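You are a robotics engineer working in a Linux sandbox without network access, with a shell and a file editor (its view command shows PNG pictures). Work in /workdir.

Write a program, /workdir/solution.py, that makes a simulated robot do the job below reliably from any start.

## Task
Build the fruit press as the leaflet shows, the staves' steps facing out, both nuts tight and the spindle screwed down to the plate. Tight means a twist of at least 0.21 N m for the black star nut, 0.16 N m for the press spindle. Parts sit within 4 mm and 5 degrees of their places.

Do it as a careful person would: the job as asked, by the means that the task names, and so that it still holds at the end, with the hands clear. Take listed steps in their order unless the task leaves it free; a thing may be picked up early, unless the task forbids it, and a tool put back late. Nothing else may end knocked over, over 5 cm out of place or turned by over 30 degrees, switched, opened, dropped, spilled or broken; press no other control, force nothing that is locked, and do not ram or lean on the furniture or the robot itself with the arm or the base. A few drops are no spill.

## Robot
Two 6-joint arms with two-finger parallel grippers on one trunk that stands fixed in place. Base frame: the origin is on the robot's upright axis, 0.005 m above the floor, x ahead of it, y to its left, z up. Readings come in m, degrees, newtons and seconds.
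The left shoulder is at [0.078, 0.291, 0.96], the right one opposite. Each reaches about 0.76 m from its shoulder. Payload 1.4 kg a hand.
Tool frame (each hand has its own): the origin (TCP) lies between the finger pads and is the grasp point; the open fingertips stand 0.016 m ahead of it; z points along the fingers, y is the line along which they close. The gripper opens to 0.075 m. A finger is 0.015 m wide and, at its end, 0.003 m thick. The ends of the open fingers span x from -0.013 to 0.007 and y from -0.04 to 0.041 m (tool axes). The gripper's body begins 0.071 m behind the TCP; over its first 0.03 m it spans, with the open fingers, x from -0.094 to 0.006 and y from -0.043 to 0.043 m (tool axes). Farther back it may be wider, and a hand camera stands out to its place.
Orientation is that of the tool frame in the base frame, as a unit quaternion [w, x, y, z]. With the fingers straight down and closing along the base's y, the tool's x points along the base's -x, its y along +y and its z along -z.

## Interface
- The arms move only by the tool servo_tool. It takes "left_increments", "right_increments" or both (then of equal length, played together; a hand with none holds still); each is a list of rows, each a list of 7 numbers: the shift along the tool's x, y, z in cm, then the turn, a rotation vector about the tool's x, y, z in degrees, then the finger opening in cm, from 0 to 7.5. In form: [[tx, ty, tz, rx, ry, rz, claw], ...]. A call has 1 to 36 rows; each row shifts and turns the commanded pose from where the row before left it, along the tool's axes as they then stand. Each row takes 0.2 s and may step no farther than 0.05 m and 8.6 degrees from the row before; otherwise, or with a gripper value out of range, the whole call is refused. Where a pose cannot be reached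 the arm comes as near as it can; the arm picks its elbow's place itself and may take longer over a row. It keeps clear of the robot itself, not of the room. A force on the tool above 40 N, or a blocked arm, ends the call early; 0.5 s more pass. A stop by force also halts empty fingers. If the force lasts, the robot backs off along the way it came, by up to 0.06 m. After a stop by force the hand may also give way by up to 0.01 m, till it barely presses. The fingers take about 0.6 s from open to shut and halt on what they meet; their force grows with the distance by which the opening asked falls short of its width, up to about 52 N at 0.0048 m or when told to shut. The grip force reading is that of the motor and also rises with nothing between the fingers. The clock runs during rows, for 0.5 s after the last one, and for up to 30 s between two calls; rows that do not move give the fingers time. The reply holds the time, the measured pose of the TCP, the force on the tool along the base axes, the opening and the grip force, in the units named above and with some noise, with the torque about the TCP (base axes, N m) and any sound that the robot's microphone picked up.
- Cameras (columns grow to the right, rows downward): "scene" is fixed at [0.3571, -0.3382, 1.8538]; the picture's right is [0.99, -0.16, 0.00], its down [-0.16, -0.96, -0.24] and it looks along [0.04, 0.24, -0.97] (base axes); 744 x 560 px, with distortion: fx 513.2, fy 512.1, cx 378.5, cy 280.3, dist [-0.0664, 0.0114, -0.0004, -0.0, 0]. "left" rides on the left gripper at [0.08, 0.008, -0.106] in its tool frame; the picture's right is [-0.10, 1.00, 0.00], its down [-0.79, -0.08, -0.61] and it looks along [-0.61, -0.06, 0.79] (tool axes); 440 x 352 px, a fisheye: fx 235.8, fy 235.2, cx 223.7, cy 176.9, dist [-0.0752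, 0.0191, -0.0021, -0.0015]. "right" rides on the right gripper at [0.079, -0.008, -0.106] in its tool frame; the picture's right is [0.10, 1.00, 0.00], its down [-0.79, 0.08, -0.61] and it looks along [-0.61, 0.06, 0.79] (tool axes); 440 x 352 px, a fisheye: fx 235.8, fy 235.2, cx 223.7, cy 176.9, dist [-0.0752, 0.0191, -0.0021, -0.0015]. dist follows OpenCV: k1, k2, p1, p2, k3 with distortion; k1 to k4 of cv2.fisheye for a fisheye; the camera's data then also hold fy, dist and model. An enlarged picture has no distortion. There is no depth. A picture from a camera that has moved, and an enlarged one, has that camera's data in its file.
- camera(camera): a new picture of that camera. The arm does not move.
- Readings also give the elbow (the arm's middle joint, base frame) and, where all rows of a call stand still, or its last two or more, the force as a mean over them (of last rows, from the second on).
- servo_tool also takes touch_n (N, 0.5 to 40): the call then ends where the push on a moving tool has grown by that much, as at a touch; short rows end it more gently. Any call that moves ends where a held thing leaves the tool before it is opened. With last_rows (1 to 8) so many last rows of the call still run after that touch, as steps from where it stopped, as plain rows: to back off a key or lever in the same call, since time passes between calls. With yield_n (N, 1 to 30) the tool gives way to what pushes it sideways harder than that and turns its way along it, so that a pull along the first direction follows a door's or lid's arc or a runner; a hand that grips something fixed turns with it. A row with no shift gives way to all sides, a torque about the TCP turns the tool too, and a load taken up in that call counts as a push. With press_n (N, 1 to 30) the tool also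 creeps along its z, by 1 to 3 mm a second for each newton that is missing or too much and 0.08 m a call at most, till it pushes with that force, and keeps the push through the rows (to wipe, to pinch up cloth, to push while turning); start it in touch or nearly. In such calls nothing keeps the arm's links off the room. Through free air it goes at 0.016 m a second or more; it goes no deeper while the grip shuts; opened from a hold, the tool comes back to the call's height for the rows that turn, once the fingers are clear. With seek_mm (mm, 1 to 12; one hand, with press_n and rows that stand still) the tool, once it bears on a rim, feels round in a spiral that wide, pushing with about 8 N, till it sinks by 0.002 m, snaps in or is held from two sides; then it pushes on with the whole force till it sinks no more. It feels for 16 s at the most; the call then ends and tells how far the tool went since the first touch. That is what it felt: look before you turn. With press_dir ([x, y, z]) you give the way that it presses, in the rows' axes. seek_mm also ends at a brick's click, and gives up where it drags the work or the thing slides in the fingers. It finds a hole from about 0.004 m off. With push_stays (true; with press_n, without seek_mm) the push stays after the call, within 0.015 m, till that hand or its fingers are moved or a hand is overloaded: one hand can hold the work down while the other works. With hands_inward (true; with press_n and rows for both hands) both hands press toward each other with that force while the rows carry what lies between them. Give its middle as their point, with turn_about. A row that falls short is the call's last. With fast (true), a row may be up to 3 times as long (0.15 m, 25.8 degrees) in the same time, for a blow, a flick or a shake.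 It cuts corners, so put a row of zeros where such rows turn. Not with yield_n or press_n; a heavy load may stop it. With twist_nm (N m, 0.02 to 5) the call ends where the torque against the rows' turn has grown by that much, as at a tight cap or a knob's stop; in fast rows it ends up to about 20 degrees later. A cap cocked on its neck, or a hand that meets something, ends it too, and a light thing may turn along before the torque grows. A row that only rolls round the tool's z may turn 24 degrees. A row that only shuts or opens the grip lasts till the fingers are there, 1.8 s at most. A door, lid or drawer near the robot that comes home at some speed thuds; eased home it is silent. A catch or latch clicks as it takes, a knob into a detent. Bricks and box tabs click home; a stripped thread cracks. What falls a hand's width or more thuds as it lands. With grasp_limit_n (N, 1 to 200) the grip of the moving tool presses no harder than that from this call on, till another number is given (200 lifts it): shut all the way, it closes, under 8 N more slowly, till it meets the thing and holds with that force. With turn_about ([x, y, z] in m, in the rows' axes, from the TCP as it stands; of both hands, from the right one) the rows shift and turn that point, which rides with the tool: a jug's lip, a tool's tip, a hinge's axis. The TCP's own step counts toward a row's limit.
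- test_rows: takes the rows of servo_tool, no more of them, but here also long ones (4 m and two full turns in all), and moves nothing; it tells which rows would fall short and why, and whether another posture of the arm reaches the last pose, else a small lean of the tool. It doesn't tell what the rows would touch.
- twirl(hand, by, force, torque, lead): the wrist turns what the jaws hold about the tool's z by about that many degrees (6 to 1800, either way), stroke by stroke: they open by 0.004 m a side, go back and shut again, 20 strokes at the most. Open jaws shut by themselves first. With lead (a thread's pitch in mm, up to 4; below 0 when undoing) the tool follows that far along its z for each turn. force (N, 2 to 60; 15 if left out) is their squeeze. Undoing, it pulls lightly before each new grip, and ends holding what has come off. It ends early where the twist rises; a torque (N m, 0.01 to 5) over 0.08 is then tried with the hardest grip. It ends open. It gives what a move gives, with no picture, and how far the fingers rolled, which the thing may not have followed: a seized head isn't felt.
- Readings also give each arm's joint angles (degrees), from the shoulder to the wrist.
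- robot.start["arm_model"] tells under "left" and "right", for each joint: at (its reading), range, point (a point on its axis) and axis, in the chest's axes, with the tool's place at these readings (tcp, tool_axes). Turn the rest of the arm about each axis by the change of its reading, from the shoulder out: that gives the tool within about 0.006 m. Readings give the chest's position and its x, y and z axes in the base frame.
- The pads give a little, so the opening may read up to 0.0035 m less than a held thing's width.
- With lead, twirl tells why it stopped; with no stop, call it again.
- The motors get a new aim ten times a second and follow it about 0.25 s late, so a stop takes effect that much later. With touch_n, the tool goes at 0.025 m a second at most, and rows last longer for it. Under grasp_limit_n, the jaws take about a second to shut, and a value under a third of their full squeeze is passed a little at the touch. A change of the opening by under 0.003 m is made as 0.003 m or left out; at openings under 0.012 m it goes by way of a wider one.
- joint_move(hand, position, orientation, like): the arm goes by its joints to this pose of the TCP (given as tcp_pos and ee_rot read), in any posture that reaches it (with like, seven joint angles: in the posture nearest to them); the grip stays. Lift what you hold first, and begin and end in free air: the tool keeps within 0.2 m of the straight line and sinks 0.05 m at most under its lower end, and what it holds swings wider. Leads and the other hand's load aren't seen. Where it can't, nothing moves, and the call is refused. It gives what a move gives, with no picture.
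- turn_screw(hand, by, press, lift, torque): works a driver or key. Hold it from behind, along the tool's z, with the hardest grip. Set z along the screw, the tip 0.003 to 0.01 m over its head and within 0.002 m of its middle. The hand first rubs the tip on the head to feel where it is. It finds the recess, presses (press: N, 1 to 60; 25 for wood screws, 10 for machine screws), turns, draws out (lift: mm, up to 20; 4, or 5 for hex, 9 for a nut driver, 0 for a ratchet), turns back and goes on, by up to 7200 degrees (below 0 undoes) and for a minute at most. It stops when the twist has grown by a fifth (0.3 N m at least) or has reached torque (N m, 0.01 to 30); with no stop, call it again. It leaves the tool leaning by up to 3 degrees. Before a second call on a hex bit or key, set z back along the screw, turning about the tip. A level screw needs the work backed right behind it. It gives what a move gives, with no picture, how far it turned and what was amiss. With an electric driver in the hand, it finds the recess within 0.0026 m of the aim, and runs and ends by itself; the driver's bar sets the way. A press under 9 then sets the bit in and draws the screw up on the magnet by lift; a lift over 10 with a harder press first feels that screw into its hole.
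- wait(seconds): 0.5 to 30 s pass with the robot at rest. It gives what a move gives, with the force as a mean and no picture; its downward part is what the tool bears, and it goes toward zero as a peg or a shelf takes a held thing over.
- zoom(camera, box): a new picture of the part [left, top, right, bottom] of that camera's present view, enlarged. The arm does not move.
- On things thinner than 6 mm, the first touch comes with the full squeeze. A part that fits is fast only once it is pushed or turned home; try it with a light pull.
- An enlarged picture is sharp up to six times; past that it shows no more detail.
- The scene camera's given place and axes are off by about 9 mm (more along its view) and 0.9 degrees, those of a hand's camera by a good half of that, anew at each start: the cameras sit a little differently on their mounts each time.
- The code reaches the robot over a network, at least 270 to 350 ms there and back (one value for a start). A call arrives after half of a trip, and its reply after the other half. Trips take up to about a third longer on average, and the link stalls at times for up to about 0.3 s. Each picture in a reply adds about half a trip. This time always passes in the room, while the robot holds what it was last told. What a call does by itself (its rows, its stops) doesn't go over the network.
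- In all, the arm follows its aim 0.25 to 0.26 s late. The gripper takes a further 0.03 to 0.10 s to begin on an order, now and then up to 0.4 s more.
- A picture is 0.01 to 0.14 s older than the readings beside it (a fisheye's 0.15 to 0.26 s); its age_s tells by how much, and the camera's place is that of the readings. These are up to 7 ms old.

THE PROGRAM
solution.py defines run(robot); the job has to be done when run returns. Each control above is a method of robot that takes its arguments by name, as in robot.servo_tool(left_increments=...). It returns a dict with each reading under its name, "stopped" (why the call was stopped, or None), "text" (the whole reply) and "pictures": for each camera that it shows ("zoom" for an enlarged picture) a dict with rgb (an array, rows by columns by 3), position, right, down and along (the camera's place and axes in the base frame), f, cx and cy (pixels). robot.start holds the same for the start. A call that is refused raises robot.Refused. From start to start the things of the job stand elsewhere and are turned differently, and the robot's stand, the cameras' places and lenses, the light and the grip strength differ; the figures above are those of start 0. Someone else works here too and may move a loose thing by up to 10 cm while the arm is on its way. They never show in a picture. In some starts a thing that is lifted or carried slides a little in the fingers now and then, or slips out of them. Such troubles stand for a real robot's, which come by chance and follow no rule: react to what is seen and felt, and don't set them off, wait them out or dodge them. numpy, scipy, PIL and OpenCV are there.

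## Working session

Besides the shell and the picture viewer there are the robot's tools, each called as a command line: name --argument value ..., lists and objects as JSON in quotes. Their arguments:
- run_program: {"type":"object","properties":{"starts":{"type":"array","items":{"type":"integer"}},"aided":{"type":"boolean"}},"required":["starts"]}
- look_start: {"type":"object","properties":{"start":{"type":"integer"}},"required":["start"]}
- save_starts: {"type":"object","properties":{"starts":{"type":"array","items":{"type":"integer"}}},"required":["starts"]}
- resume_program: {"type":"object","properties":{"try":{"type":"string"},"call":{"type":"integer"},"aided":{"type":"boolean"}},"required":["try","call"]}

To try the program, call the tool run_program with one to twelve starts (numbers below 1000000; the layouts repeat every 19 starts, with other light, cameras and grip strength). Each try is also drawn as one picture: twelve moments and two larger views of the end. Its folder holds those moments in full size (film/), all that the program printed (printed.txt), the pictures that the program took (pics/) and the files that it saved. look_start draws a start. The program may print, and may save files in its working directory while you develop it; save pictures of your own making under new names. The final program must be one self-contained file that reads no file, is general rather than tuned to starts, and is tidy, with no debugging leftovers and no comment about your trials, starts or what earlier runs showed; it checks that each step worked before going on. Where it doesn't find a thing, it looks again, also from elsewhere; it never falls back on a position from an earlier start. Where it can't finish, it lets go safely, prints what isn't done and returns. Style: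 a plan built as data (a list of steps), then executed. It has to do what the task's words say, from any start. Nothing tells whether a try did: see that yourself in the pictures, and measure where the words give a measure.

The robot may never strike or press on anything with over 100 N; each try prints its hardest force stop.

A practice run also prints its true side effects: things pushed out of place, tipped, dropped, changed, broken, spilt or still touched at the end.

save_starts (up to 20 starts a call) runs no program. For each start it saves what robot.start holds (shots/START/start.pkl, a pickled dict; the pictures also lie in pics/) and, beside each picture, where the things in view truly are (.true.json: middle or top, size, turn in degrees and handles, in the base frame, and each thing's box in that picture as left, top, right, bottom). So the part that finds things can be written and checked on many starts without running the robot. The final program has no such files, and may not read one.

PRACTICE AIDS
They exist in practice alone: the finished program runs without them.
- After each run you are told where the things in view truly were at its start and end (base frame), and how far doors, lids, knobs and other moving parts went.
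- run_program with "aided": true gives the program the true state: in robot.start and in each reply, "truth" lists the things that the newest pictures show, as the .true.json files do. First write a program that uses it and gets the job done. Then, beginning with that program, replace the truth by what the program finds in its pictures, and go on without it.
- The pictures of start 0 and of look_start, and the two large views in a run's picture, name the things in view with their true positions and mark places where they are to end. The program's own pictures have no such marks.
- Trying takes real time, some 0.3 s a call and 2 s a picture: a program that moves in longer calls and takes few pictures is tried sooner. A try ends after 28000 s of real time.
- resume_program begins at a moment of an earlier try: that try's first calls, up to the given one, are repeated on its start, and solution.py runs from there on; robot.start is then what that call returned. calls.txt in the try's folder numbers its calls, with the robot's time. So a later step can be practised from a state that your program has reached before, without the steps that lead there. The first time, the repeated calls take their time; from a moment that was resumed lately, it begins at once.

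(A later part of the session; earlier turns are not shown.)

```bash
cd /workdir && ls && ls src dev && wc -l src/*.py && cat src/a_geom.py src/b_models.py
```

```text
dev
lg
mont.py
mt.py
old
ov.py
pics
runs
shots
solution.py
src
start0
tab.py
tab2.py
v
dev:
__pycache__
armcal.py
c_vision_old.py
cal.pkl
cal1.pkl
cal2.pkl
collect_cal.py
det.py
ed.py
fitarm.py
fitarm2.py
fitbase.py
fitbase2.py
fitbase3.py
fitfinger.py
harness.py
jobcost.py
k0.py
lib.py
man.py
off.py
plans.py
plot.py
runner_all.py
shapes.py
stat.py
sv
t.py
t2.py
t3.py
t4.py
t5.py
t6.py
t7.py
t8.py
top.py

src:
a_geom.py
b_models.py
c_vision.py
d_kin.py
e_arm.py
f_plan.py
g_find.py
h_world.py
i_skills.py
j_screw.py
z_main.py
   199 src/a_geom.py
   135 src/b_models.py
   421 src/c_vision.py
    79 src/d_kin.py
   254 src/e_arm.py
   220 src/f_plan.py
    95 src/g_find.py
   265 src/h_world.py
   221 src/i_skills.py
    34 src/j_screw.py
    26 src/z_main.py
  1949 total
import contextlib
import itertools
from collections import namedtuple

import cv2
import numpy as np
from scipy import ndimage
from scipy.sparse.csgraph import dijkstra
from scipy.spatial.distance import cdist
from scipy.spatial.transform import Rotation

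MM = 1e-3
DEG = np.pi / 180
X, Y, Z = np.eye(3)
HANDS = ("left", "right")
inv = np.linalg.inv
norm = np.linalg.norm


# ---------------------------------------------------------------- poses and meshes

def rot(vector):
    return cv2.Rodrigues(np.array(vector, float))[0]


def rotvec(matrix):
    return Rotation.from_matrix(matrix).as_rotvec()


def pose(place=(0, 0, 0), turn=None):
    T = np.eye(4)
    T[:3, 3] = place
    if turn is not None:
        T[:3, :3] = turn if np.ndim(turn) == 2 else rot(turn)
    return T


def apply(T, points):
    return np.asarray(points) @ np.swapaxes(T[..., :3, :3], -1, -2) + (
        T[..., None, :3, 3] if np.ndim(points) > 1 else T[..., :3, 3])


def shifted(T, by):
    T = T.copy()
    T[..., :3, 3] += by
    return T


def turn_about(point, vector):
    R = rot(vector)
    return pose(point - R @ point, R)


def twist(T):
    return np.r_[T[:3, 3], rotvec(T[:3, :3])]


def unit(v):
    return v / (norm(v, axis=-1, keepdims=True) + 1e-12)


def wrap(angle, period=2 * np.pi):
    return (angle + period / 2) % period - period / 2


def bearing(v):
    return np.arctan2(v[..., 1], v[..., 0])


def adjoint(T):
    A = np.zeros((6, 6))
    A[:3, :3] = A[3:, 3:] = T[:3, :3]
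    x, y, z = T[:3, 3]
    A[:3, 3:] = np.array([[0, -z, y], [z, 0, -x], [-y, x, 0]]) @ T[:3, :3]
    return A


def axis_turn(axis, angle):
    R = np.zeros(np.shape(angle) + (3, 3))
    i, j = (axis + 1) % 3, (axis + 2) % 3
    R[..., axis, axis] = 1
    R[..., i, i] = R[..., j, j] = np.cos(angle)
    R[..., j, i] = np.sin(angle)
    R[..., i, j] = -R[..., j, i]
    return R


def poses(place, R):
    T = np.zeros(np.broadcast_shapes(np.shape(place)[:-1], R.shape[:-2]) + (4, 4))
    T[..., :3, :3], T[..., :3, 3], T[..., 3, 3] = R, place, 1
    return T


def yawed(angle, place=(0, 0, 0)):
    return poses(place, axis_turn(2, angle))


def tool_axes(heading, lean, roll=0.0):
    """Fingers down, swung up by `lean` toward `heading`, then rolled about themselves."""
    return axis_turn(2, heading) @ axis_turn(1, np.pi - np.asarray(lean)) @ axis_turn(2, roll)


def grid(*values):
    return np.stack(np.meshgrid(*values, indexing="ij"), -1).reshape(-1, len(values))


UNKNOWN, TABLE, WOOD, RED, BLACK, STEEL, WHITE, BRASS, GREY, GLOSS = range(10)


def loft(rings, material, closed=False):
    """A solid through equal-sized rings of points (mm): (vertices, triangles, material)."""
    rings = np.array(rings, float) * MM
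    k, n = rings.shape[:2]
    index = np.arange(k * n).reshape(k, n)
    a, b = (index, np.roll(index, -1, 0)) if closed else (index[:-1], index[1:])
    c, d = np.roll(b, -1, 1), np.roll(a, -1, 1)
    faces = [np.stack([a, b, c], -1).reshape(-1, 3), np.stack([a, c, d], -1).reshape(-1, 3)]
    points = rings.reshape(-1, 3)
    if not closed:
        points = np.vstack([points, rings[0].mean(0), rings[-1].mean(0)])
        faces.append(np.c_[index[0], np.roll(index[0], -1), np.full(n, k * n)])
        faces.append(np.c_[np.roll(index[-1], -1), index[-1], np.full(n, k * n + 1)])
    faces = np.vstack(faces)
    return points, faces if np.linalg.det(points[faces]).sum() > 0 else faces[:, ::-1], material


def column(profile, material, n=32, at=(0, 0), phase=0.0):
    """A turned solid from (radius, height) pairs."""
    a = (np.arange(n) + phase) * 2 * np.pi / n
    return loft([np.c_[at[0] + r * np.cos(a), at[1] + r * np.sin(a), np.full(n, z)] for r, z in profile], material)


def ring(section, material, n=48, arc=None):
    """A closed section of (radius, height) pairs swept round the upright axis."""
    angles = np.linspace(*(arc or (0, 360)), n, endpoint=arc is not None) * DEG
    r, z = np.array(section, float).T
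    return loft([np.c_[r * np.cos(a), r * np.sin(a), z] for a in angles], material, arc is None)


def tube(r0, r1, z0, z1, material, n=48, arc=None):
    return ring([(r0, z0), (r1, z0), (r1, z1), (r0, z1)], material, n, arc)


def box(x0, x1, y0, y1, z0, z1, material):
    return loft([[(x0, y0, z), (x1, y0, z), (x1, y1, z), (x0, y1, z)] for z in (z0, z1)], material)


class Mesh:
    """Triangles with the edges that can show in a picture."""

    def __init__(self, solids):
        starts = np.cumsum([0] + [len(s[0]) for s in solids])
        self.points = np.vstack([s[0] for s in solids])
        self.faces = np.vstack([s[1] + k for s, k in zip(solids, starts)])
        self.material = np.concatenate([np.full(len(s[1]), s[2]) for s in solids])
        a, b, c = self.points[self.faces].transpose(1, 0, 2)
        self.normals = unit(np.cross(b - a, c - a) / MM ** 2)
        pairs = np.sort(np.stack([self.faces, np.roll(self.faces, -1, 1)], -1).reshape(-1, 2), 1)
        order = np.lexsort(pairs.T)
        sides = (order // 3).reshape(-1, 2)
        bend = (self.normals[sides[:, 0]] * self.normals[sides[:, 1]]).sum(1)
        keep = bend < np.cos(1 * DEG)
        self.edges, self.sides, self.crease = pairs[order[::2]][keep], sides[keep], bend[keep] < np.cos(28 * DEG)
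        self.centre = (self.points.min(0) + self.points.max(0)) / 2
        self.radius = norm(self.points - self.centre, axis=1).max()

    def scatter(self, count):
        """Random points on the faces, with the face that each lies on."""
        rng = np.random.default_rng(0)
        a, b, c = corners = self.points[self.faces].transpose(1, 0, 2)
        area = norm(np.cross(b - a, c - a), axis=1)
        face = rng.choice(len(area), count, p=area / area.sum())
        return np.einsum("nk,knj->nj", rng.dirichlet([1] * 3, count), corners[:, face]), face


def spread_out(points, count):
    """The indices of some of the points that lie far apart."""
    chosen, distance = [], norm(points - points.mean(0), axis=1) + 1e3
    for _ in range(min(count, len(points))):
        chosen.append(distance.argmax())
        distance = np.minimum(distance, norm(points - points[chosen[-1]], axis=1))
    return chosen


def slab(x0, x1, y0, y1, z0, z1, tilt=0):
    """The distance function of a box (mm), which may be tilted about the x axis."""
    low, high, R = np.array([x0, y0, z0]) * MM, np.array([x1, y1, z1]) * MM, rot(tilt * DEG * X)
    return lambda p: beyond(np.abs(p @ R - (low + high) / 2) - (high - low) / 2)


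def drum(r0, r1, z0, z1, x=0, y=0):
    """The distance function of an upright tube (mm), solid where r0 is 0."""
    low, high = np.array([r0 or -r1, z0]) * MM, np.array([r1, z1]) * MM
    return lambda p: beyond(np.abs(np.stack([np.hypot(p[..., 0] - x * MM, p[..., 1] - y * MM), p[..., 2]], -1)
                                   - (low + high) / 2) - (high - low) / 2)


def beyond(excess):
    return norm(np.maximum(excess, 0), axis=-1) + np.minimum(excess.max(-1), 0)


# ---------------------------------------------------------------- the things (sizes in mm)

# Sections of a finger in the tool's frame: z, x from, x to, inner face, outer face.
FINGER = np.array([(16, -5.2, 5.0, 0, 2.0), (13.5, -9.3, 7.3, 0, 2.2), (2, -18.4, 6.9, 0, 4.3), (-12, -31.1, 6.9, 0.7, 6.7),
                   (-24, -41.7, 7.2, 1.3, 11.3), (-36, -52.8, 7.2, 2.0, 16.3), (-48, -72.3, 6.8, 2.9, 21.9),
                   (-60, -89.5, 5.1, 3.5, 24.6)])
PAD = np.array([(x, 0, z) for z in range(-8, 17) for x in range(-20, 8)
                if np.interp(-z, -FINGER[:, 0], FINGER[:, 1]) <= x <= np.interp(-z, -FINGER[:, 0], FINGER[:, 2])]) * MM
LEANS = np.arange(-24, 85, 6) * DEG
UPRIGHT = pose()


def grips(places, headings, low, depth, width, cost=0.0, rest=UPRIGHT, short=0):
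    """Grasps from above of a part in one of its resting poses, the fingertips `low` over its foot."""
    found = []
    for place, heading, lean in itertools.product(places, headings, LEANS):
        R = tool_axes(0, lean)
        pad = PAD @ R.T
        patch = pad[pad[:, 2] < pad[:, 2].min() + depth * MM]
        tool = pose([-patch[:, 0].mean() - short * MM, 0, low * MM - pad[:, 2].min()], R)
        found.append((inv(rest) @ yawed(heading * DEG, np.r_[place, 0] * MM) @ tool, width * MM, cost))
    return found


class Kind:
    """A sort of thing: how it looks, the room it takes, how it can lie and how it can be held."""

    def __init__(self, name, solids, bulk, turns=1, mass=0.0, grasps=(), rests=(), squeeze=200, look_alikes=()):
        self.name, self.mesh, self.bulk, self.turns = name, Mesh(solids), bulk, turns
        self.mass, self.rests, self.squeeze = mass, [UPRIGHT, *rests], squeeze
        self.look_alikes = [UPRIGHT, *look_alikes]
        points, faces = self.mesh.scatter(3000)
        self.skin = points[spread_out(points, int(np.clip(self.mesh.radius * 1100, 30, 120)))]
        normals, materials = self.mesh.normals[faces], self.mesh.material[faces]
        exposed = self.distance(points + np.array([9, 16, 28, 45])[:, None, None] * MM * (normals + Z / 2)).min(0) > -MM
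        vague = np.isin(materials, (UNKNOWN, STEEL) if RED in materials else UNKNOWN)
        shown = np.flatnonzero(exposed & (normals[:, 2] > -0.4) & ~vague)[:len(self.skin) + 20]
        self.samples = (points - 1.5 * MM * normals)[shown], normals[shown], materials[shown]
        self.grasps, self.widths, self.costs = (np.array([g[k] for g in grasps]) for k in range(3))

    def distance(self, points):
        return np.min([piece(points) for piece in self.bulk], 0)


def base_solids():
    solids = [box(-125, 125, -149.8, 90.2, 0, 12.2, WOOD), column([(28, 12.2), (26.5, 54)], RED, 24),
              column([(81.8, 54), (81.8, 60)], RED, 48), tube(77.6, 81.85, 54, 70.8, RED, arc=(-83.6, 263.6)),
              ring([(65.3, 60), (70.8, 60), (70.8, 75.9), (66.3, 75.9), (65.3, 74.4)], RED),
              column([(55.8, 60), (55.8, 74.2)], RED, 8, phase=0.5),
              column([(55.8, 74.2), (55.8, 75.2), (54.7, 76.2)], STEEL, 8, phase=0.5),
              box(-11.8, 11.8, -98.3, -77.6, 54, 60, RED), box(-29.5, 29.5, -86.3, -80.3, 12.2, 20, BLACK)]
    for s in (-1, 1):
        solids += [column([(7, 12.2), (7, 178)], STEEL, 20, (102 * s, 0)),
                   column([(3.9, 178), (3.9, 203.5), (2.7, 205)], STEEL, 16, (102 * s, 0)),
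                   box(9.1 * s, 11.8 * s, -98.3, -77.6, 54, 70.8, RED),
                   box(29.5 * s, 35.6 * s, -126.3, -80.3, 12.2, 20, BLACK)]
    for k in range(8):
        A, B = axis_turn(2, np.array([k, k + 1]) * np.pi / 4)
        solids.append(loft([[A @ (51.1, w, z), A @ (64, w, z), B @ (64, -w, z), B @ (51.1, -w, z)]
                            for w, z in ((18.4, 60), (18.4, 74.4), (19.4, 75.9))], RED))
    return solids


def stave_section(z, half, inner, outer):
    x = np.linspace(half, -half, 7)
    return np.c_[np.r_[-half, half, x], np.r_[inner, inner, np.sqrt((58.5 + outer) ** 2 - x * x) - 58.5], np.full(9, z)]


def stave_kind():
    sections = [(0, 18, -6.5, 6.5), (72.8, 18, -6.5, 6.5), (73, 18, -6.5, 2), (91.8, 18, -6.5, 2), (95, 16.5, -5, 0.5)]
    flat = [pose(np.array([0, 47.5 * s, 6.5]) * MM, 90 * DEG * s * X) for s in (1, -1)]
    on_edge = [pose(np.array([-47.5 * s, 0, 18]) * MM, 90 * DEG * s * Y) for s in (1, -1)]
    grasps = grips([(0, -2.25)], (0, 180), 77, 15, 8.5) + grips([(0, -3.4)], (90, -90), 78, 14, 36, 0.2, short=4)
    for s, lying, edgewise in zip((1, -1), flat, on_edge):
        grasps += grips([(0, -16 * s)], (90, -90), 2.5, 9, 36, 1.5, lying)
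        grasps += grips([(37 * s, -2.25)], (0, 180), 8, 20, 8.5, 1.5, edgewise)
    return Kind("stave", [loft([stave_section(*s) for s in sections], WOOD)],
                [slab(-18, 18, -6.5, 5.5, 0, 73), slab(-18, 18, -6.5, 1.2, 73, 94)], 1, 0.03, grasps, flat + on_edge,
                look_alikes=[yawed(np.pi)])


def hoop_kind(name, inner, outer, lug, material):
    grasps = []
    for s in (-1, 1):
        grasps += grips([(s * (outer + 14), 0)], [90 + 90 * s], 3, 13, 2 * lug)
    for angle in (a for a in range(0, 360, 15) if 25 < a % 180 < 155):
        place = (inner + outer) / 2 * axis_turn(2, angle * DEG)[:2, 0]
        grasps += grips([place], (angle + 90, angle - 90), 3, 13, outer - inner, 0.5)
    lugs = [box(s * (outer - 0.3), s * (outer + 21.4), -lug, lug, 0, 16, material) for s in (-1, 1)]
    bulk = [drum(inner, outer, 0, 16), slab(outer, outer + 21.5, -lug, lug, 0, 16),
            slab(-outer - 21.5, -outer, -lug, lug, 0, 16)]
    return Kind(name, [tube(inner, outer, 0, 16, material, 64), *lugs], bulk, 2, 0.08, grasps)


CENTRE = [(0, 0)]
ROUND, FLATS = range(0, 360, 15), np.arange(22.5, 360, 45)
SPINDLE_LYING = pose(np.array([-45, 0, 4.2]) * MM, 75.2 * DEG * Y) @ yawed(22.5 * DEG)

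BASE = Kind("base", base_solids(),
            [slab(-125, 125, -150, 90, 0, 12), drum(0, 82, 54, 71), drum(0, 71, 54, 76), drum(0, 28, 12, 54),
             slab(-12, 12, -99, -77, 54, 71), slab(-36, -29.5, -126, -80, 12, 20), slab(29.5, 36, -126, -80, 12, 20),
             *[drum(0, r, 12, top, x) for x in (-102, 102) for r, top in ((7, 178), (4, 206))]])
CUP = Kind("cup", [tube(25.5, 28, 0, 34, WHITE), column([(25.5, 0), (25.5, 2)], WHITE, 48)], [drum(0, 28, 0, 34)],
           24, 0.03, grips(CENTRE, ROUND, 14, 20, 56), squeeze=15)
STAVE = stave_kind()
BLACK_HOOP = hoop_kind("black hoop", 66.5, 69.5, 4.6, BLACK)
STEEL_HOOP = hoop_kind("steel hoop", 62.3, 64.9, 4.3, STEEL)
PLATE = Kind("plate", [column([(47.5, 0), (49.5, 2), (49.5, 14)], WOOD, 48), column([(13, 14), (13, 96)], WOOD)],
             [drum(0, 49.5, 0, 14), drum(0, 13, 14, 96)], 24, 0.1, grips(CENTRE, ROUND, 78, 18, 26))
BAR = Kind("crossbar", [box(-117.8, 117.8, -15, 15, 0, 16, RED), tube(7.6, 13, 16, 22, BRASS, 24),
                        *[column([(4.3, 15), (4.3, 16.1)], UNKNOWN, 20, (x, 0)) for x in (-102, 102)]],
           [slab(-118, 118, -15, 15, 0, 15), drum(0, 13, 15, 22)], 2, 0.15,
           grips(CENTRE, (0, 180), 3, 13, 30) + grips(CENTRE, [a for a in ROUND if 40 < a % 180 < 140], 17, 5, 26, 3))
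NUT = Kind("nut", [column([(9, 0), (9, 4.5)], BLACK, 24), column([(15, 4.5), (15, 16)], BLACK, 8),
                   column([(4.35, 15), (4.35, 16.1)], GREY, 16)], [drum(0, 15, 0, 16)],
           8, 0.015, grips(CENTRE, FLATS, 5, 11, 27.7))
SPINDLE = Kind("spindle", [column([(3.9, 0), (5.6, 5), (5.6, 60)], STEEL, 20), column([(20.7, 60), (20.7, 72)], BLACK, 8)],
               [drum(0, 6, 0, 60), drum(0, 20.5, 60, 72)], 8, 0.06,
               grips(CENTRE, FLATS, 56, 16, 38.3) + grips([(18.8, 0)], (0, 180), 11, 18, 38.3, 0.3, SPINDLE_LYING),
               [SPINDLE_LYING])
HOLDER = Kind("spindle holder", [box(-29.5, 29.5, -29.5, 29.5, 0, 35, GREY), column([(6.5, 34), (6.5, 35.1)], BLACK, 16)],
              [slab(-30, 30, -30, 30, 0, 35)], 4)
RACK_SLOTS = grid(np.array([-1.5, -0.5, 0.5, 1.5]) * 51.3, [-23.5, 23.5])
RACK = Kind("rack", [box(-106.5, 106.5, -45, 45, 0, 25, GREY),
                     *[box(x - 18.6, x + 18.6, y - 7.3, y + 7.3, 24, 25.1, BLACK) for x, y in RACK_SLOTS]],
            [slab(-107, 107, -47, 47, 0, 26)], 2)
SEATS = {(STAVE, RACK): [pose(np.r_[slot, 8] * MM) for slot in RACK_SLOTS], (SPINDLE, HOLDER): [pose(8 * MM * Z)]}
LEAFLET = Kind("leaflet", [loft([[(x, 0, 2), (x, 150, 260), (x, 153, 258), (x, 3, 0)] for x in (-208, 208)], WHITE)],
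               [slab(-220, 220, -10, 15, 0, 310, -30), slab(-220, 220, 70, 190, 0, 130)])
BENCH = Kind("table", [box(-360, 360, -650, 650, -30, 0, TABLE)], [slab(-365, 900, -1500, 1500, -300, 0)], 2)
TRUNK = Kind("trunk", [box(-70, 170, -425, 425, 835, 893, UNKNOWN), column([(30, 893), (30, 1650)], UNKNOWN, 8, (-30, 0))],
             [slab(-70, 175, -430, 430, 825, 900), drum(0, 45, 0, 1700, -30), drum(0, 100, 0, 850),
              drum(0, 55, 890, 1010, 60, -300), drum(0, 55, 890, 1010, 60, 300)])
```

```bash
cd /workdir && cat src/d_kin.py src/e_arm.py
```

```text
# ---------------------------------------------------------------- kinematics, in the frame of an arm's shoulder

SHOULDER = {"left": np.array([0.06, 0.3, 0.957]), "right": np.array([0.06, -0.3, 0.957])}
READING_ROOT = {hand: pose([*place[:2], 0.96]) for hand, place in SHOULDER.items()}
MIRROR = {"left": np.array([-1, 1, 1, 1, -1, -1]), "right": np.ones(6)}
READING_ZERO = np.array([0, 0, 0, 0, 90, 0]) * DEG
JOINT_RANGE = np.array([[-140, -85, 20, -89, -89, -119], [140, 115, 172, 89, 89, 119]]) * DEG
OFFSET, UPPER, FORE, FORE_BEND, WRIST = 0.02, 0.264, 0.25225, 13.76 * DEG, 0.074
TCP = np.array([0.044, 0, 0.1663])
JOINT_AXES = (2, 1, 1, 1, 0, 2)
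JOINT_PLACES = np.array([0 * Z, OFFSET * X, UPPER * Z, FORE * rot(-FORE_BEND * Y)[:, 2], WRIST * Z, 0 * Z])


def links(q):
    """The poses of the six links and of the tool."""
    T, out = np.eye(4), []
    for axis, place, angle in zip(JOINT_AXES, JOINT_PLACES, np.moveaxis(q, -1, 0)):
        T = T @ poses(place, axis_turn(axis, angle))
        out.append(T)
    return np.array(out + [T @ pose(TCP)])


def forward(q):
    return links(q)[-1]


def jacobian(chain, point):
    """How a point that rides on the tool shifts and turns with each joint."""
    axes = chain[range(6), :3, JOINT_AXES]
    return np.c_[np.cross(axes, point - chain[:6, :3, 3]), axes].T


def inverse(T):
    """Joint angles for tool poses; a pose out of reach gives a straight elbow, which is out of range."""
    R = T[..., :3, :3]
    centre = T[..., :3, 3] - R @ TCP
    yaw = bearing(centre)
    R = axis_turn(2, -yaw) @ R
    total = np.arctan2(R[..., 0, 2], R[..., 2, 2]) % (2 * np.pi)
    swing = -np.arcsin(np.clip(R[..., 1, 2], -1, 1))
    roll = np.arctan2(R[..., 1, 0], R[..., 1, 1])
    out = norm(centre[..., :2], axis=-1) - OFFSET - WRIST * np.sin(total)
    up = centre[..., 2] - WRIST * np.cos(total)
    bend = np.arccos(np.clip((out ** 2 + up ** 2 - UPPER ** 2 - FORE ** 2) / (2 * UPPER * FORE), -1, 1))
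    shoulder = np.arctan2(out, up) - np.arctan2(FORE * np.sin(bend), UPPER + FORE * np.cos(bend))
    elbow = bend + FORE_BEND
    return np.stack([yaw, shoulder, elbow, total - shoulder - elbow, swing, roll], -1)


def awkwardness(q):
    """A cost that grows toward the joints' ends, and is infinite where too little room is left to steer."""
    room = np.minimum(q - JOINT_RANGE[0], JOINT_RANGE[1] - q) / DEG
    cost = (np.maximum(1 - room / [30, 30, 30, 20, 45, 25], 0) ** 2 * [1, 1, 4, 1, 3, 1]).sum(-1)
    return np.where((room > [3, 3, 4, 4, 10, 4]).all(-1), cost, np.inf)


def weight_torque(q):
    chain = links(q)
    masses = ((1, 1.3, JOINT_PLACES[2] / 2), (2, 1.0, JOINT_PLACES[3] / 2), (3, 0.45, JOINT_PLACES[4] / 2),
              (5, 1.15, (0.007, 0, 0.066)))
    return sum(-9.81 * mass * jacobian(chain, apply(chain[k], at))[2] * (np.arange(6) <= k) for k, mass, at in masses)


def read_pose(reading, hand):
    w, x, y, z = reading[hand + "_ee_rot"]
    return pose(reading[hand + "_tcp_pos"], Rotation.from_quat([x, y, z, w]).as_matrix())


def read_joints(reading, hand):
    """The motors' angles, sharpened with the finer readings of the tool's and the elbow's places."""
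    q = (np.delete(reading[hand + "_joint angles"], 2) * DEG - READING_ZERO) * MIRROR[hand]
    chain, T = READING_ROOT[hand] @ links(q), read_pose(reading, hand)
    tool, elbow = chain[6, :3, 3], chain[2, :3, 3]
    J = np.vstack([jacobian(chain, tool), jacobian(chain, elbow)[:3] * (np.arange(6) < 2), np.eye(6)])
    miss = np.r_[T[:3, 3] - tool, rotvec(T[:3, :3] @ chain[6, :3, :3].T), reading[hand + "_elbow"] - elbow, np.zeros(6)]
    weight = 1 / np.repeat([0.1, 0.9, 0.3, 0.6, 0.6], 3)
    return q + np.linalg.lstsq(J * weight[:, None], miss * weight, rcond=None)[0]


# ---------------------------------------------------------------- an arm with soft, sticky joints

STIFFNESS = np.array([80, 80, 80, 10, 10, 10])
TRAIL = np.array([0.3, 0.3, 0.3, 0.75, 0.75, 0.75])
FRICTION = np.array([0.55, 1.5, 0.95, 1.25, 1.3, 0.85]) * DEG
JERK = np.array([0.12, 0.3, 0.35, 0.14, 0.12, 0.12]) * DEG
SAG = np.array([0, 0.035, 0.035, 0.22, 0.2, 0]) * DEG
JOINT_SETS = np.array(list(itertools.product((0, 1), repeat=6))[1:])
WIDE_OPEN = 0.075


class Trouble(Exception):
    """A step did not work out."""


class Stopped(Trouble):
    """The robot ended a move early."""


class Blocked(Trouble):
    """There is no free way to a posture."""


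def finger_mesh(side):
    return Mesh([loft([[(x0, side * a, z), (x1, side * a, z), (x1, side * b, z), (x0, side * b, z)]
                       for z, x0, x1, a, b in FINGER], BLACK)])


def arm_balls():
    """Balls that cover an arm with some room to spare: link, finger side, x, y, z and radius."""
    balls = []
    for z in (14.8, 10, 4, -3, -11, -20, -31, -43, -55):
        x0, x1, inner, outer = (np.interp(-z, -FINGER[:, 0], FINGER[:, k]) for k in range(1, 5))
        r = (outer - inner) / 2
        for x, side in grid(np.linspace(x0 + r, x1 - r, int((x1 - x0) / (5 + 1.5 * r)) + 1), (-1, 1)):
            balls.append((6, side, x, side * (inner + r), z, r + max(-z, 0) / 20))
    balls += [(6, 0, x, y, -78, 21) for x, y in grid((-80, -56, -32, -9), (-30, -10, 10, 30))]
    balls += [(6, 0, -44, 0, z, 39) for z in (-110, -145, -180)]
    balls += [(6, 0, x, 0, -115, 16) for x in (10, 35, 60)] + [(6, 0, 88, y, -115, 26) for y in (-7, 7)]
    balls += [(3, 0, 0, 0, 0, 52), (3, 0, -55, 0, 74, 50), (3, 0, -45, 0, 30, 45)]
    balls += [(2, 0, -60, 0, z, 55) for z in range(50, 251, 50)] + [(2, 0, -15, 0, 0, 70)]
    balls += [(1, 0, 0, 0, z, 45) for z in (170, 220)]
    balls = np.array(balls)
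    return balls[:, 0].astype(int), balls[:, 1], balls[:, 2:5] * MM, balls[:, 5] * MM


BALL_LINK, BALL_SIDE, BALL_PLACE, BALL_RADIUS = arm_balls()
FINGER_MESHES = [finger_mesh(side) for side in (-1, 1)]
GRIPPER_MESH = Mesh([box(-95, 8, -50, 50, -92, -59, UNKNOWN), column([(33, -200), (33, -92)], UNKNOWN, 10, (-44, 0)),
                     box(-15, 105, -20, 20, -132, -109, UNKNOWN)])
LINK_MESHES = [Mesh([solid]) for solid in (
    column([(52, -65), (52, 45)], UNKNOWN, 10), box(-38, 38, -48, 48, -35, 300, UNKNOWN),
    box(-100, -15, -42, 42, -30, 280, UNKNOWN), box(-90, 38, -40, 40, -38, 108, UNKNOWN))] + [None, None]


class Arm:
    """Where an arm truly is, as far as the cameras have shown, and how to bring it somewhere in spite of friction."""

    def __init__(self, robot, hand, belief):
        self.robot, self.hand, self.belief = robot, hand, belief
        self.root = link = Frame(pose(SHOULDER[hand], -0.8 * DEG * Y))
        belief.loosen(link, (9, 9, 4), (0.3, 0.4, 0.3))
        self.links = []
        for axis, doubt, mesh in zip(JOINT_AXES, (0.7, 0.4, 0.4, 2.5, 1.8, 2.2), LINK_MESHES):
            link = Frame(pose(), Frame(pose(), link), mesh)
            belief.loosen(link, 0, doubt * np.eye(3)[axis])
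            self.links.append(link)
        self.flange = Frame(pose(TCP), link)
        self.tool = Frame(pose(), self.flange, GRIPPER_MESH)
        self.fingers = [Frame(pose(), self.tool, mesh) for mesh in FINGER_MESHES]
        self.bodies = [*self.links[:4], self.tool, *self.fingers]
        mount = inv(read_pose(robot.start, hand)) @ camera_pose(robot.start["pictures"][hand])
        self.eye = Eye(robot, hand, Frame(mount, self.tool))
        belief.loosen(self.flange, 1, 0.3).loosen(self.eye.frame, 5, 0.5)
        self.q = self.aim = read_joints(robot.start, hand)
        self.opening = self.width = min(robot.start[hand + "_width"], WIDE_OPEN)
        self.lag, self.kick = np.array([FRICTION, FRICTION]), np.zeros((2, 6))
        self.held = None
        self.note(robot.start)

    def give(self):
        torque = STIFFNESS * (self.aim - self.q) - weight_torque(self.q)
        return -0.17 * DEG * np.tanh(torque / 0.3) - SAG * torque

    def note(self, reading):
        q = read_joints(reading, self.hand)
        keep = np.exp(-norm(q - self.q) / (40 * DEG) - 0.02)
        self.q, self.width = q, reading[self.hand + "_width"]
        for link, axis, place, angle in zip(self.links, JOINT_AXES, JOINT_PLACES, q + self.give()):
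            link.parent.local = poses(place, axis_turn(axis, angle))
        for finger, side in zip(self.fingers, (-1, 1)):
            finger.local = pose(side * self.width / 2 * Y)
        play, fresh = keep * twist(self.tool.local), np.sqrt(1 - keep ** 2)
        self.tool.local = pose(play[:3], play[3:])
        self.belief.loosen(self.tool, 0.7 * fresh, 0.15 * fresh, keep=keep)

    def offsets(self):
        return self.give() + [rotvec(link.local[:3, :3])[axis] for link, axis in zip(self.links, JOINT_AXES)]

    def solve(self, T):
        """The joint readings at which the tool truly has these poses."""
        return inverse(inv(self.root.T) @ T @ (inv(self.flange.local) @ pose(TCP))) - self.offsets()

    def toward(self, T):
        """As solve, but exact for poses near the present one."""
        return self.q + self.solve(T) - self.solve(self.tool.T)

    def chain(self, q):
        chain = self.root.T @ links(q + self.offsets())
        chain[6] = chain[5] @ self.flange.local
        return chain

    def balls(self, chain, opening):
        T = np.moveaxis(chain[BALL_LINK], 0, -3)
        places = BALL_PLACE + np.multiply.outer(opening, BALL_SIDE[:, None] * Y / 2)
        return np.einsum("...ij,...j->...i", T[..., :3, :3], places) + T[..., :3, 3]

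    def strain(self, force, point, q):
        """How far the motors' aims must lead for the tool to exert a force at one of its points."""
        chain = self.chain(q)
        return force @ jacobian(chain, apply(chain[6], point))[:3] / STIFFNESS

    def burden(self, q):
        if self.held is None:
            return np.zeros(6)
        return self.strain(9.81 * self.held.kind.mass * Z, apply(self.held.local, self.held.mesh.centre), q)

    def send(self, aims, **options):
        rows = []
        for aim in np.clip(aims, *JOINT_RANGE):
            step = twist(inv(forward(self.aim)) @ forward(aim))
            count = int(max(norm(step[:3]) / 0.046, norm(step[3:]) / (8 * DEG))) + 1
            way = forward(np.linspace(self.aim, aim, count + 1))
            for A, B in zip(way, way[1:]):
                rows.append([*(twist(inv(A) @ B) / np.repeat([0.01, DEG], 3)).tolist(), float(self.opening * 100)])
            self.aim = aim
        for k in range(0, len(rows), 36):
            reading = self.robot.servo_tool(**{self.hand + "_increments": rows[k:k + 36]}, **options)
            if reading["stopped"]:
                self.note(reading)
                self.regain()
                raise Stopped(reading["stopped"])
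        self.note(reading)

    def regain(self):
        """Set the motors' aim to where the arm stands: it drifts over many rows, and is unknown after a stop."""
        self.aim = self.q + self.burden(self.q)
        T = READING_ROOT[self.hand] @ forward(self.aim)
        with contextlib.suppress(self.robot.Refused):
            self.note(self.robot.joint_move(
                hand=self.hand, position=T[:3, 3].tolist(), orientation=np.roll(Rotation.from_matrix(T[:3, :3]).as_quat(), 1).tolist(),
                like=np.insert((self.aim * MIRROR[self.hand] + READING_ZERO) / DEG, 2, 0).tolist()))

    def follow(self, path, learn=True, extra=0.0, **options):
        """Go along joint angles, one set a row, leading each joint by its friction; then ease off."""
        path = np.vstack([self.q, path])
        speed = np.diff(path, axis=0)
        way = np.clip(speed / (0.04 * DEG), -1, 1)
        burden = np.linspace(self.burden(path[0]), self.burden(path[-1]), len(speed))
        aims = path[1:] + way * np.where(way > 0, *self.lag) + burden + extra
        self.send([*(aims + TRAIL * speed), aims[-1], aims[-1], path[-1] + burden[-1]], **options)
        if learn:
            steady = (np.abs(way[-3:].mean(0)) > 0.99) & (np.abs(speed[-3:].sum(0)) > 0.3 * DEG)
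            short = np.clip((path[-1] - self.q) * way[-1] * steady, -DEG, DEG)
            self.lag[(way[-1] < 0).astype(int), range(6)] += 0.45 * short
            self.lag = np.clip(self.lag, 0.3 * FRICTION, 2 * FRICTION)

    def travel(self, waypoints):
        path = [self.q]
        for goal in waypoints:
            start = path[-1]
            way = forward(np.linspace(start, goal, 5))
            steps = np.array([twist(inv(A) @ B) for A, B in zip(way, way[1:])])
            count = int(max(norm(steps[:, :3], axis=1).sum() / 0.03, norm(steps[:, 3:], axis=1).sum() / (5.2 * DEG))) + 3
            t = np.linspace(0, 1, count)[1:, None]
            path += list(start + (goal - start) * t * t * (3 - 2 * t))
        self.follow(path[1:])
        self.regain()

    def glide(self, T, step=0.006, learn=True, circle=0.0):
        """Move the tool along a straight line, or in level circles round that line."""
        start = self.tool.T
        move = twist(inv(start) @ T)
        t = np.linspace(0, 1, int(max(norm(move[:3]) / step, norm(move[3:]) / (2 * DEG), 28 * (circle > 0))) + 2)[1:]
        way = np.array([start @ pose(k * move[:3], k * move[3:]) for k in (np.minimum(3 * t, 1) if circle else t)])
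        aside = axis_turn(2, 5 * np.pi * t)[:, 0] * circle * np.minimum(1.6 * np.sin(np.pi * t), 1)[:, None]
        self.follow(self.toward(shifted(way, aside)), learn)

    def nudge(self, change):
        """Turn joints by small angles; the smallest are made by a short pulse, which jerks less than a steady pull."""
        start, way, size = self.q, np.sign(change), np.abs(change)
        slot, small = ((way < 0).astype(int), range(6)), size < 0.5 * DEG
        rest = start + change + self.burden(start)
        pull = rest + way * self.lag[slot] * ~small
        pulse = pull + way * (1.45 * self.lag[slot] + self.kick[slot] + size) * small
        self.send([pull] * (0 if small.all() else 3) + [pulse, rest])
        short = np.clip(size - (self.q - start) * way, -0.7 * DEG, 0.7 * DEG)
        LOG("    nudge", change / DEG, (self.q - start) / DEG)  # DEV
        stuck = short > 0.7 * size
        self.kick[slot] = np.clip(self.kick[slot] + (short + 0.08 * DEG * stuck) * small, -0.6 * FRICTION, 0.9 * DEG)
        self.lag[slot] = np.clip(self.lag[slot] + 0.45 * short * ~small, 0.3 * FRICTION, 2 * FRICTION)

    def swing(self, point):
        """How a point of the tool moves for each metre that the shoulder alone lifts it."""
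        way = jacobian(self.chain(self.q), apply(self.tool.T, point))[:3, 1]
        return way / way[2], np.eye(6)[1] / way[2]

    def miss(self, T, point):
        now = self.tool.T
        return np.r_[apply(T, point) - apply(now, point), rotvec(T[:3, :3] @ now[:3, :3].T)]

    def settle(self, T, weight, point=(0, 0, 0), tries=8):
        """Bring the tool to a pose, judged at one of its points, with the joints that move most finely."""
        for left in range(tries, -1, -1):
            miss = weight @ self.miss(T, point)
            LOG("   settle", self.miss(T, point) / np.repeat([MM, DEG], 3), norm(miss))  # DEV
            if norm(miss) < 1 + 0.06 * (tries - left) or not left:
                return norm(miss)
            J = weight @ jacobian(self.chain(self.q), apply(self.tool.T, point))
            used = J * JOINT_SETS[:, None]
            changes = np.linalg.solve(used.transpose(0, 2, 1) @ used + np.eye(6) / (12 * DEG) ** 2, (miss @ used)[..., None])[..., 0]
            rest = norm(changes @ J.T - miss, axis=1)
            roughness = JOINT_SETS @ (norm(J, axis=0) * JERK) ** 2
            self.nudge(changes[np.argmin(roughness + rest ** 2 + 1e3 * np.maximum(rest - 0.75, 0))])

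    def grip(self, opening, squeeze=200):
        self.opening = float(np.clip(opening, 0, WIDE_OPEN))
        self.send([self.aim] * 2, grasp_limit_n=squeeze)

    def relax(self):
        self.send([self.q + self.burden(self.q)])


class Shadow:
    """The room that an arm now takes, as an obstacle."""

    def __init__(self, arm, margin=0.015):
        self.centres, self.radii = arm.balls(arm.chain(arm.q), arm.width), BALL_RADIUS + margin

    def distance(self, points, within):
        reach = within[:, None] + self.radii.max()
        near = np.all((points > self.centres.min(0) - reach) & (points < self.centres.max(0) + reach), 1)
        distance = within.copy()
        distance[near] = (cdist(points[near], self.centres) - self.radii).min(1)
        return distance


def tolerance(mm, degrees, axes=np.eye(3)):
    """Weights under which a shift of `mm` along one of the axes (columns), or a turn of `degrees`, counts as one."""
    weight = np.diag(1 / np.r_[np.ones(3) * mm * MM, np.ones(3) * degrees * DEG])
    weight[:3, :3] = weight[:3, :3] @ inv(axes)
    return weight
```

```bash
cd /workdir && cat src/f_plan.py
```

```text
# ---------------------------------------------------------------- planning

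class Thing(Frame):
    """Something in the room."""

    def __init__(self, kind, T, parent):
        super().__init__(T, None, kind.mesh)
        self.kind = kind
        self.put(T, parent)

    def skin(self):
        return apply(self.T, self.kind.skin)

    def centre(self):
        return apply(self.T, self.mesh.centre)

    def distance(self, points, within):
        """The distance of points from the thing, where that is less than `within`."""
        near = cdist([self.centre()], points)[0] < self.mesh.radius + within
        distance = within.copy()
        if near.any():
            distance[near] = self.kind.distance(apply(inv(self.T), points[near]))
        return distance


def room(points, obstacles, radius=0.0, enough=0.03):
    """The least gap between the obstacles and each set of balls."""
    radius = np.broadcast_to(radius, points.shape[:-1]).ravel()
    distance = within = radius + enough
    for obstacle in obstacles:
        distance = np.minimum(distance, obstacle.distance(points.reshape(-1, 3), within))
    return (distance - radius).reshape(points.shape[:-1]).min(-1)


def clearance(arm, q, obstacles, opening=None):
    """The least gap round an arm in each posture: with what it holds, or empty at another opening."""
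    chain = arm.chain(q)
    gap = room(arm.balls(chain, max(arm.width, arm.opening) if opening is None else opening), obstacles, BALL_RADIUS)
    if opening is None and arm.held:
        gap = np.minimum(gap, room(apply(chain[6] @ arm.held.local, arm.held.kind.skin), obstacles))
    return gap


def raised(arm, q, height):
    """A posture with the tool higher up, and otherwise much the same."""
    for _ in range(6):
        chain = arm.chain(q)
        J = jacobian(chain, chain[6, :3, 3]) * np.repeat([1, 0.1], 3)[:, None]
        q = np.clip(q + np.linalg.solve(J.T @ J + 4e-4 * np.eye(6), J[2] * height / 6), *(JOINT_RANGE + [[3 * DEG], [-3 * DEG]]))
    return q


def route(arm, goal, obstacles):
    """Waypoints in joint space that keep clear of the obstacles, or None."""
    ends = np.array([arm.q, goal])
    tight = np.minimum(clearance(arm, ends, obstacles), 0.022) - 0.002
    if tight[1] < -0.006:
        return None
    span = np.array([0.5, 0.5, 0.4, 0.24, 0.17, 0.1])
    nodes = [*ends, *[raised(arm, q, h) for q in (*ends, ends.mean(0)) for h in (0.04, 0.09, 0.16, 0.26)]]
    rng = np.random.default_rng(0)
    for extra, slope, wide in ((0, 0.2, 0.02), (0, 0.03, 0.02), (40, 0.03, 0.016), (40, 0, 0.008)):
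        nodes += [nodes[k % 14] + rng.normal(0, 18 * DEG, 6) for k in range(extra)]
        points = np.array([q for k, q in enumerate(nodes) if k < 2 or (
            (q > JOINT_RANGE[0]).all() and (q < JOINT_RANGE[1]).all() and clearance(arm, q, obstacles) > 0.008)])
        cost = cdist(points * span, points * span) + 0.05
        known = set()
        while True:
            length, before = dijkstra(cost, indices=1, return_predecessors=True)
            if length[0] > 100:
                break
            way = [0]
            while way[-1] != 1:
                way.append(before[way[-1]])
            legs = [leg for leg in zip(way, way[1:]) if leg not in known]
            if not legs:
                return points[way[1:]]
            a, b = legs[0]
            q = np.linspace(points[a], points[b], int(cost[a, b] / 0.012))
            needed = np.minimum((tight + slope * cdist(q * span, ends * span)).min(1), wide)
            if (clearance(arm, q, obstacles) < needed).any():
                cost[a, b] = cost[b, a] = 1000
            known.add((a, b))
    return None


def viewpoints(arm, target, obstacles, distances, rolls=(0,)):
    """Free postures from which the hand's camera sees a point beside its fingers, and where the camera then is."""
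    heading, slant, distance, roll = grid(np.arange(0, 360, 15) * DEG, np.arange(10, 75, 12) * DEG, distances, rolls).T
    sight = tool_axes(heading, slant, roll * DEG)
    place = target - sight[:, :, 2] * distance[:, None]
    q = arm.solve(poses(place, sight @ rot(14 * DEG * Y)) @ pose(-arm.eye.frame.local[:3, 3]))
    easy = np.flatnonzero(awkwardness(q) < 0.8)
    free = easy[clearance(arm, q[easy], obstacles, WIDE_OPEN) > 0.025]
    return q[free], place[free]


KEY_BALLS = (BALL_LINK == 6) & ((BALL_PLACE[:, 2] > 0.014) | (BALL_PLACE[:, 0] > 0.08) | (BALL_PLACE[:, 2] < -0.17))
LIFT, LEAST_GAP = [pose(0.04 * Z)], 0.0012
Carry = namedtuple("Carry", "thing arm grasp to goal")


def rough_costs(world, kind, places):
    """For each place of a part, the cost of each grasp with each arm, heeding only the joints and the table."""
    tools = places[:, None] @ kind.grasps
    costs = np.full((len(places), 2, len(kind.grasps)), np.inf)
    down = tools[..., 2, 2] < 0.2
    for k, arm in enumerate(world.arms):
        costs[:, k][down] = awkwardness(arm.solve(tools[down]))
    some = np.isfinite(costs).any(1)
    low = np.zeros(some.shape, bool)
    low[some] = room(apply(tools[some], BALL_PLACE[KEY_BALLS]), [world.table], BALL_RADIUS[KEY_BALLS]) < 0
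    return np.where(low[:, None], np.inf, costs + kind.costs)


def true_costs(world, kind, place, rough, gap, moves, obstacles):
    """The costs at one place, with the fingers `gap` off the part and room for the given moves from there."""
    costs = np.full(rough.shape, np.inf)
    others = [thing for thing in obstacles if thing is not world.table]
    for k, arm in enumerate(world.arms):
        some = np.flatnonzero(np.isfinite(rough[k]))
        q = arm.solve(np.array([UPRIGHT, *moves])[:, None] @ place @ kind.grasps[some])
        cost = awkwardness(q).max(0) + kind.costs[some]
        some, q, cost = some[cost < np.inf], q[:, cost < np.inf], cost[cost < np.inf]
        balls = arm.balls(arm.chain(q), np.minimum(kind.widths[some] + 2 * gap, WIDE_OPEN))
        spare = room(balls, others, BALL_RADIUS, 0.01).min(0)
        clear = room(balls[0], [world.table, Thing(kind, place, None)], BALL_RADIUS, 0.01) > 0
        costs[k, some] = np.where(clear & (spare > 0), cost + 2 * (1 - spare / 0.01) ** 2, np.inf)
    return costs


def free_places(world, kind, obstacles):
    """Poses in which a part can be put down on the table for a while."""
    spots = apply(world.table.T, grid(np.arange(-0.32, 0.1, 0.035), np.arange(-0.56, 0.57, 0.035), [0.0]))
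    reach = cdist(spots[:, :2], [arm.root.T[:2, 3] for arm in world.arms]).min(1)
    others = [thing for thing in obstacles if thing is not world.table]
    spare = room(spots[:, None] + 0.01 * Z, others, enough=0.13)
    chosen = []
    for k in np.argsort(np.abs(reach - 0.42) / 4 - spare):
        if 0.25 < reach[k] < 0.68 and spare[k] > 0.035 and all(norm(spots[k] - spot) > 0.045 for spot in chosen):
            chosen.append(spots[k])
    yaws = np.arange(0, 359 / kind.turns, 45 if kind.turns == 1 else 22.5) * DEG
    places = np.array([yawed(yaw, spot) @ rest for spot in chosen[:50] for yaw in yaws for rest in kind.rests[:3]]).reshape(-1, 4, 4)
    skins = apply(places, kind.skin)
    on_top = (np.abs(apply(inv(world.table.T), skins)[..., :2]) < (0.345, 0.62)).all((1, 2))
    return places[on_top & (room(skins, others) > 0.015)]


def cheapest(starts, spots, goals):
    """The best way from a start to a goal by up to two spots: its cost, the rows that it uses and its first hold."""
    to_go = [goals.min(0)]
    for _ in range(2 if len(spots) else 0):
        to_go.append((spots + (spots + to_go[-1]).min(1, keepdims=True)).min(0) + 3)
    totals = starts + np.array(to_go)[:, None]
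    hops, start, first = np.unravel_index(totals.argmin(), totals.shape)
    rows, hold = [start], first
    for onward in to_go[:hops][::-1]:
        spot = (spots[:, hold] + (spots + onward).min(1)).argmin()
        hold = (spots[spot] + onward).argmin()
        rows.append(len(starts) + spot)
    return totals.min(), rows + [len(starts) + len(spots) + goals[:, hold].argmin()], first


def plan_carry(world, parts, goals, moves, bias=0.0):
    """The first carry on the best way to bring one of some like parts to one of the goals, or None.

    `moves` lead from a goal to where the hand must also be able to go; `bias` is added to the goals' costs.
    """
    kind, best = parts[0].kind, (np.inf, None)
    rest = [thing for thing in world.things if [thing] != parts]
    for by_table in (False, True):
        places = np.array([*[part.T for part in parts], *(free_places(world, kind, rest) if by_table else []), *goals])
        a, b = len(parts), len(places) - len(goals)
        costs, checked = rough_costs(world, kind, places) + 0.3, set()
        flat = costs.reshape(len(places), -1)
        for _ in range(120):
            total, rows, hold = cheapest(flat[:a], flat[a:b], flat[b:] + np.reshape(bias, (-1, 1)))
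            if total == np.inf:
                break
            if checked.issuperset(rows):
                arm, grasp = divmod(hold, len(kind.grasps))
                carry = Carry(parts[rows[0]], world.arms[arm], grasp, places[rows[1]], rows[1] - b if len(rows) == 2 else None)
                LOG("  plan", kind.name, round(total, 2), rows, carry.arm.hand, grasp, "lean", round(LEANS[grasp % len(LEANS)] / DEG), len(checked))  # DEV
                best = min(best, (total, carry), key=lambda option: option[0])
                break
            for row in set(rows) - checked:
                obstacles = [thing for thing in world.things if thing is not parts[row]] if row < a else rest
                gap, ways = (0.005, LIFT) if row < a else (0.012, LIFT) if row < b else (LEAST_GAP, moves)
                costs[row] = true_costs(world, kind, places[row], costs[row], gap, ways, obstacles)
                checked.add(row)
        if best[0] < 4.5:
            break
    return best[1]


def filling_costs(world, kind, places, moves):
    """For each place, the cost of filling all others afterwards: a part that is in can block the way to the next."""
    options = []
    for place, rough in zip(places, rough_costs(world, kind, places)):
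        costs = true_costs(world, kind, place, rough, LEAST_GAP, moves, [t for t in world.things if t not in world.loose(kind)])
        option = []
        for arm, cost in zip(world.arms, costs):
            some = np.isfinite(cost)
            balls = arm.balls(arm.chain(arm.solve(place @ kind.grasps[some])), kind.widths[some] + 2 * LEAST_GAP)
            spare = [room(balls, [Thing(kind, other, None)] * (other != place).any().item(), BALL_RADIUS, 0.01) for other in places]
            option.append(np.array([cost[some], *spare]))
        options.append(np.hstack(option))
    count = len(places)
    to_go = np.zeros(2 ** count)
    for filled in range(2 ** count - 2, 0, -1):
        present = np.array([filled >> k & 1 for k in range(count)], bool)
        ways = []
        for k in np.flatnonzero(~present):
            spare = options[k][1:][present].min(0)
            cost = np.where(spare > 0, options[k][0] + 2 * (1 - spare / 0.01) ** 2, np.inf)
            ways.append(cost.min(initial=50) + to_go[filled | 1 << k])
        to_go[filled] = min(ways)
    return to_go[1 << np.arange(count)]
```

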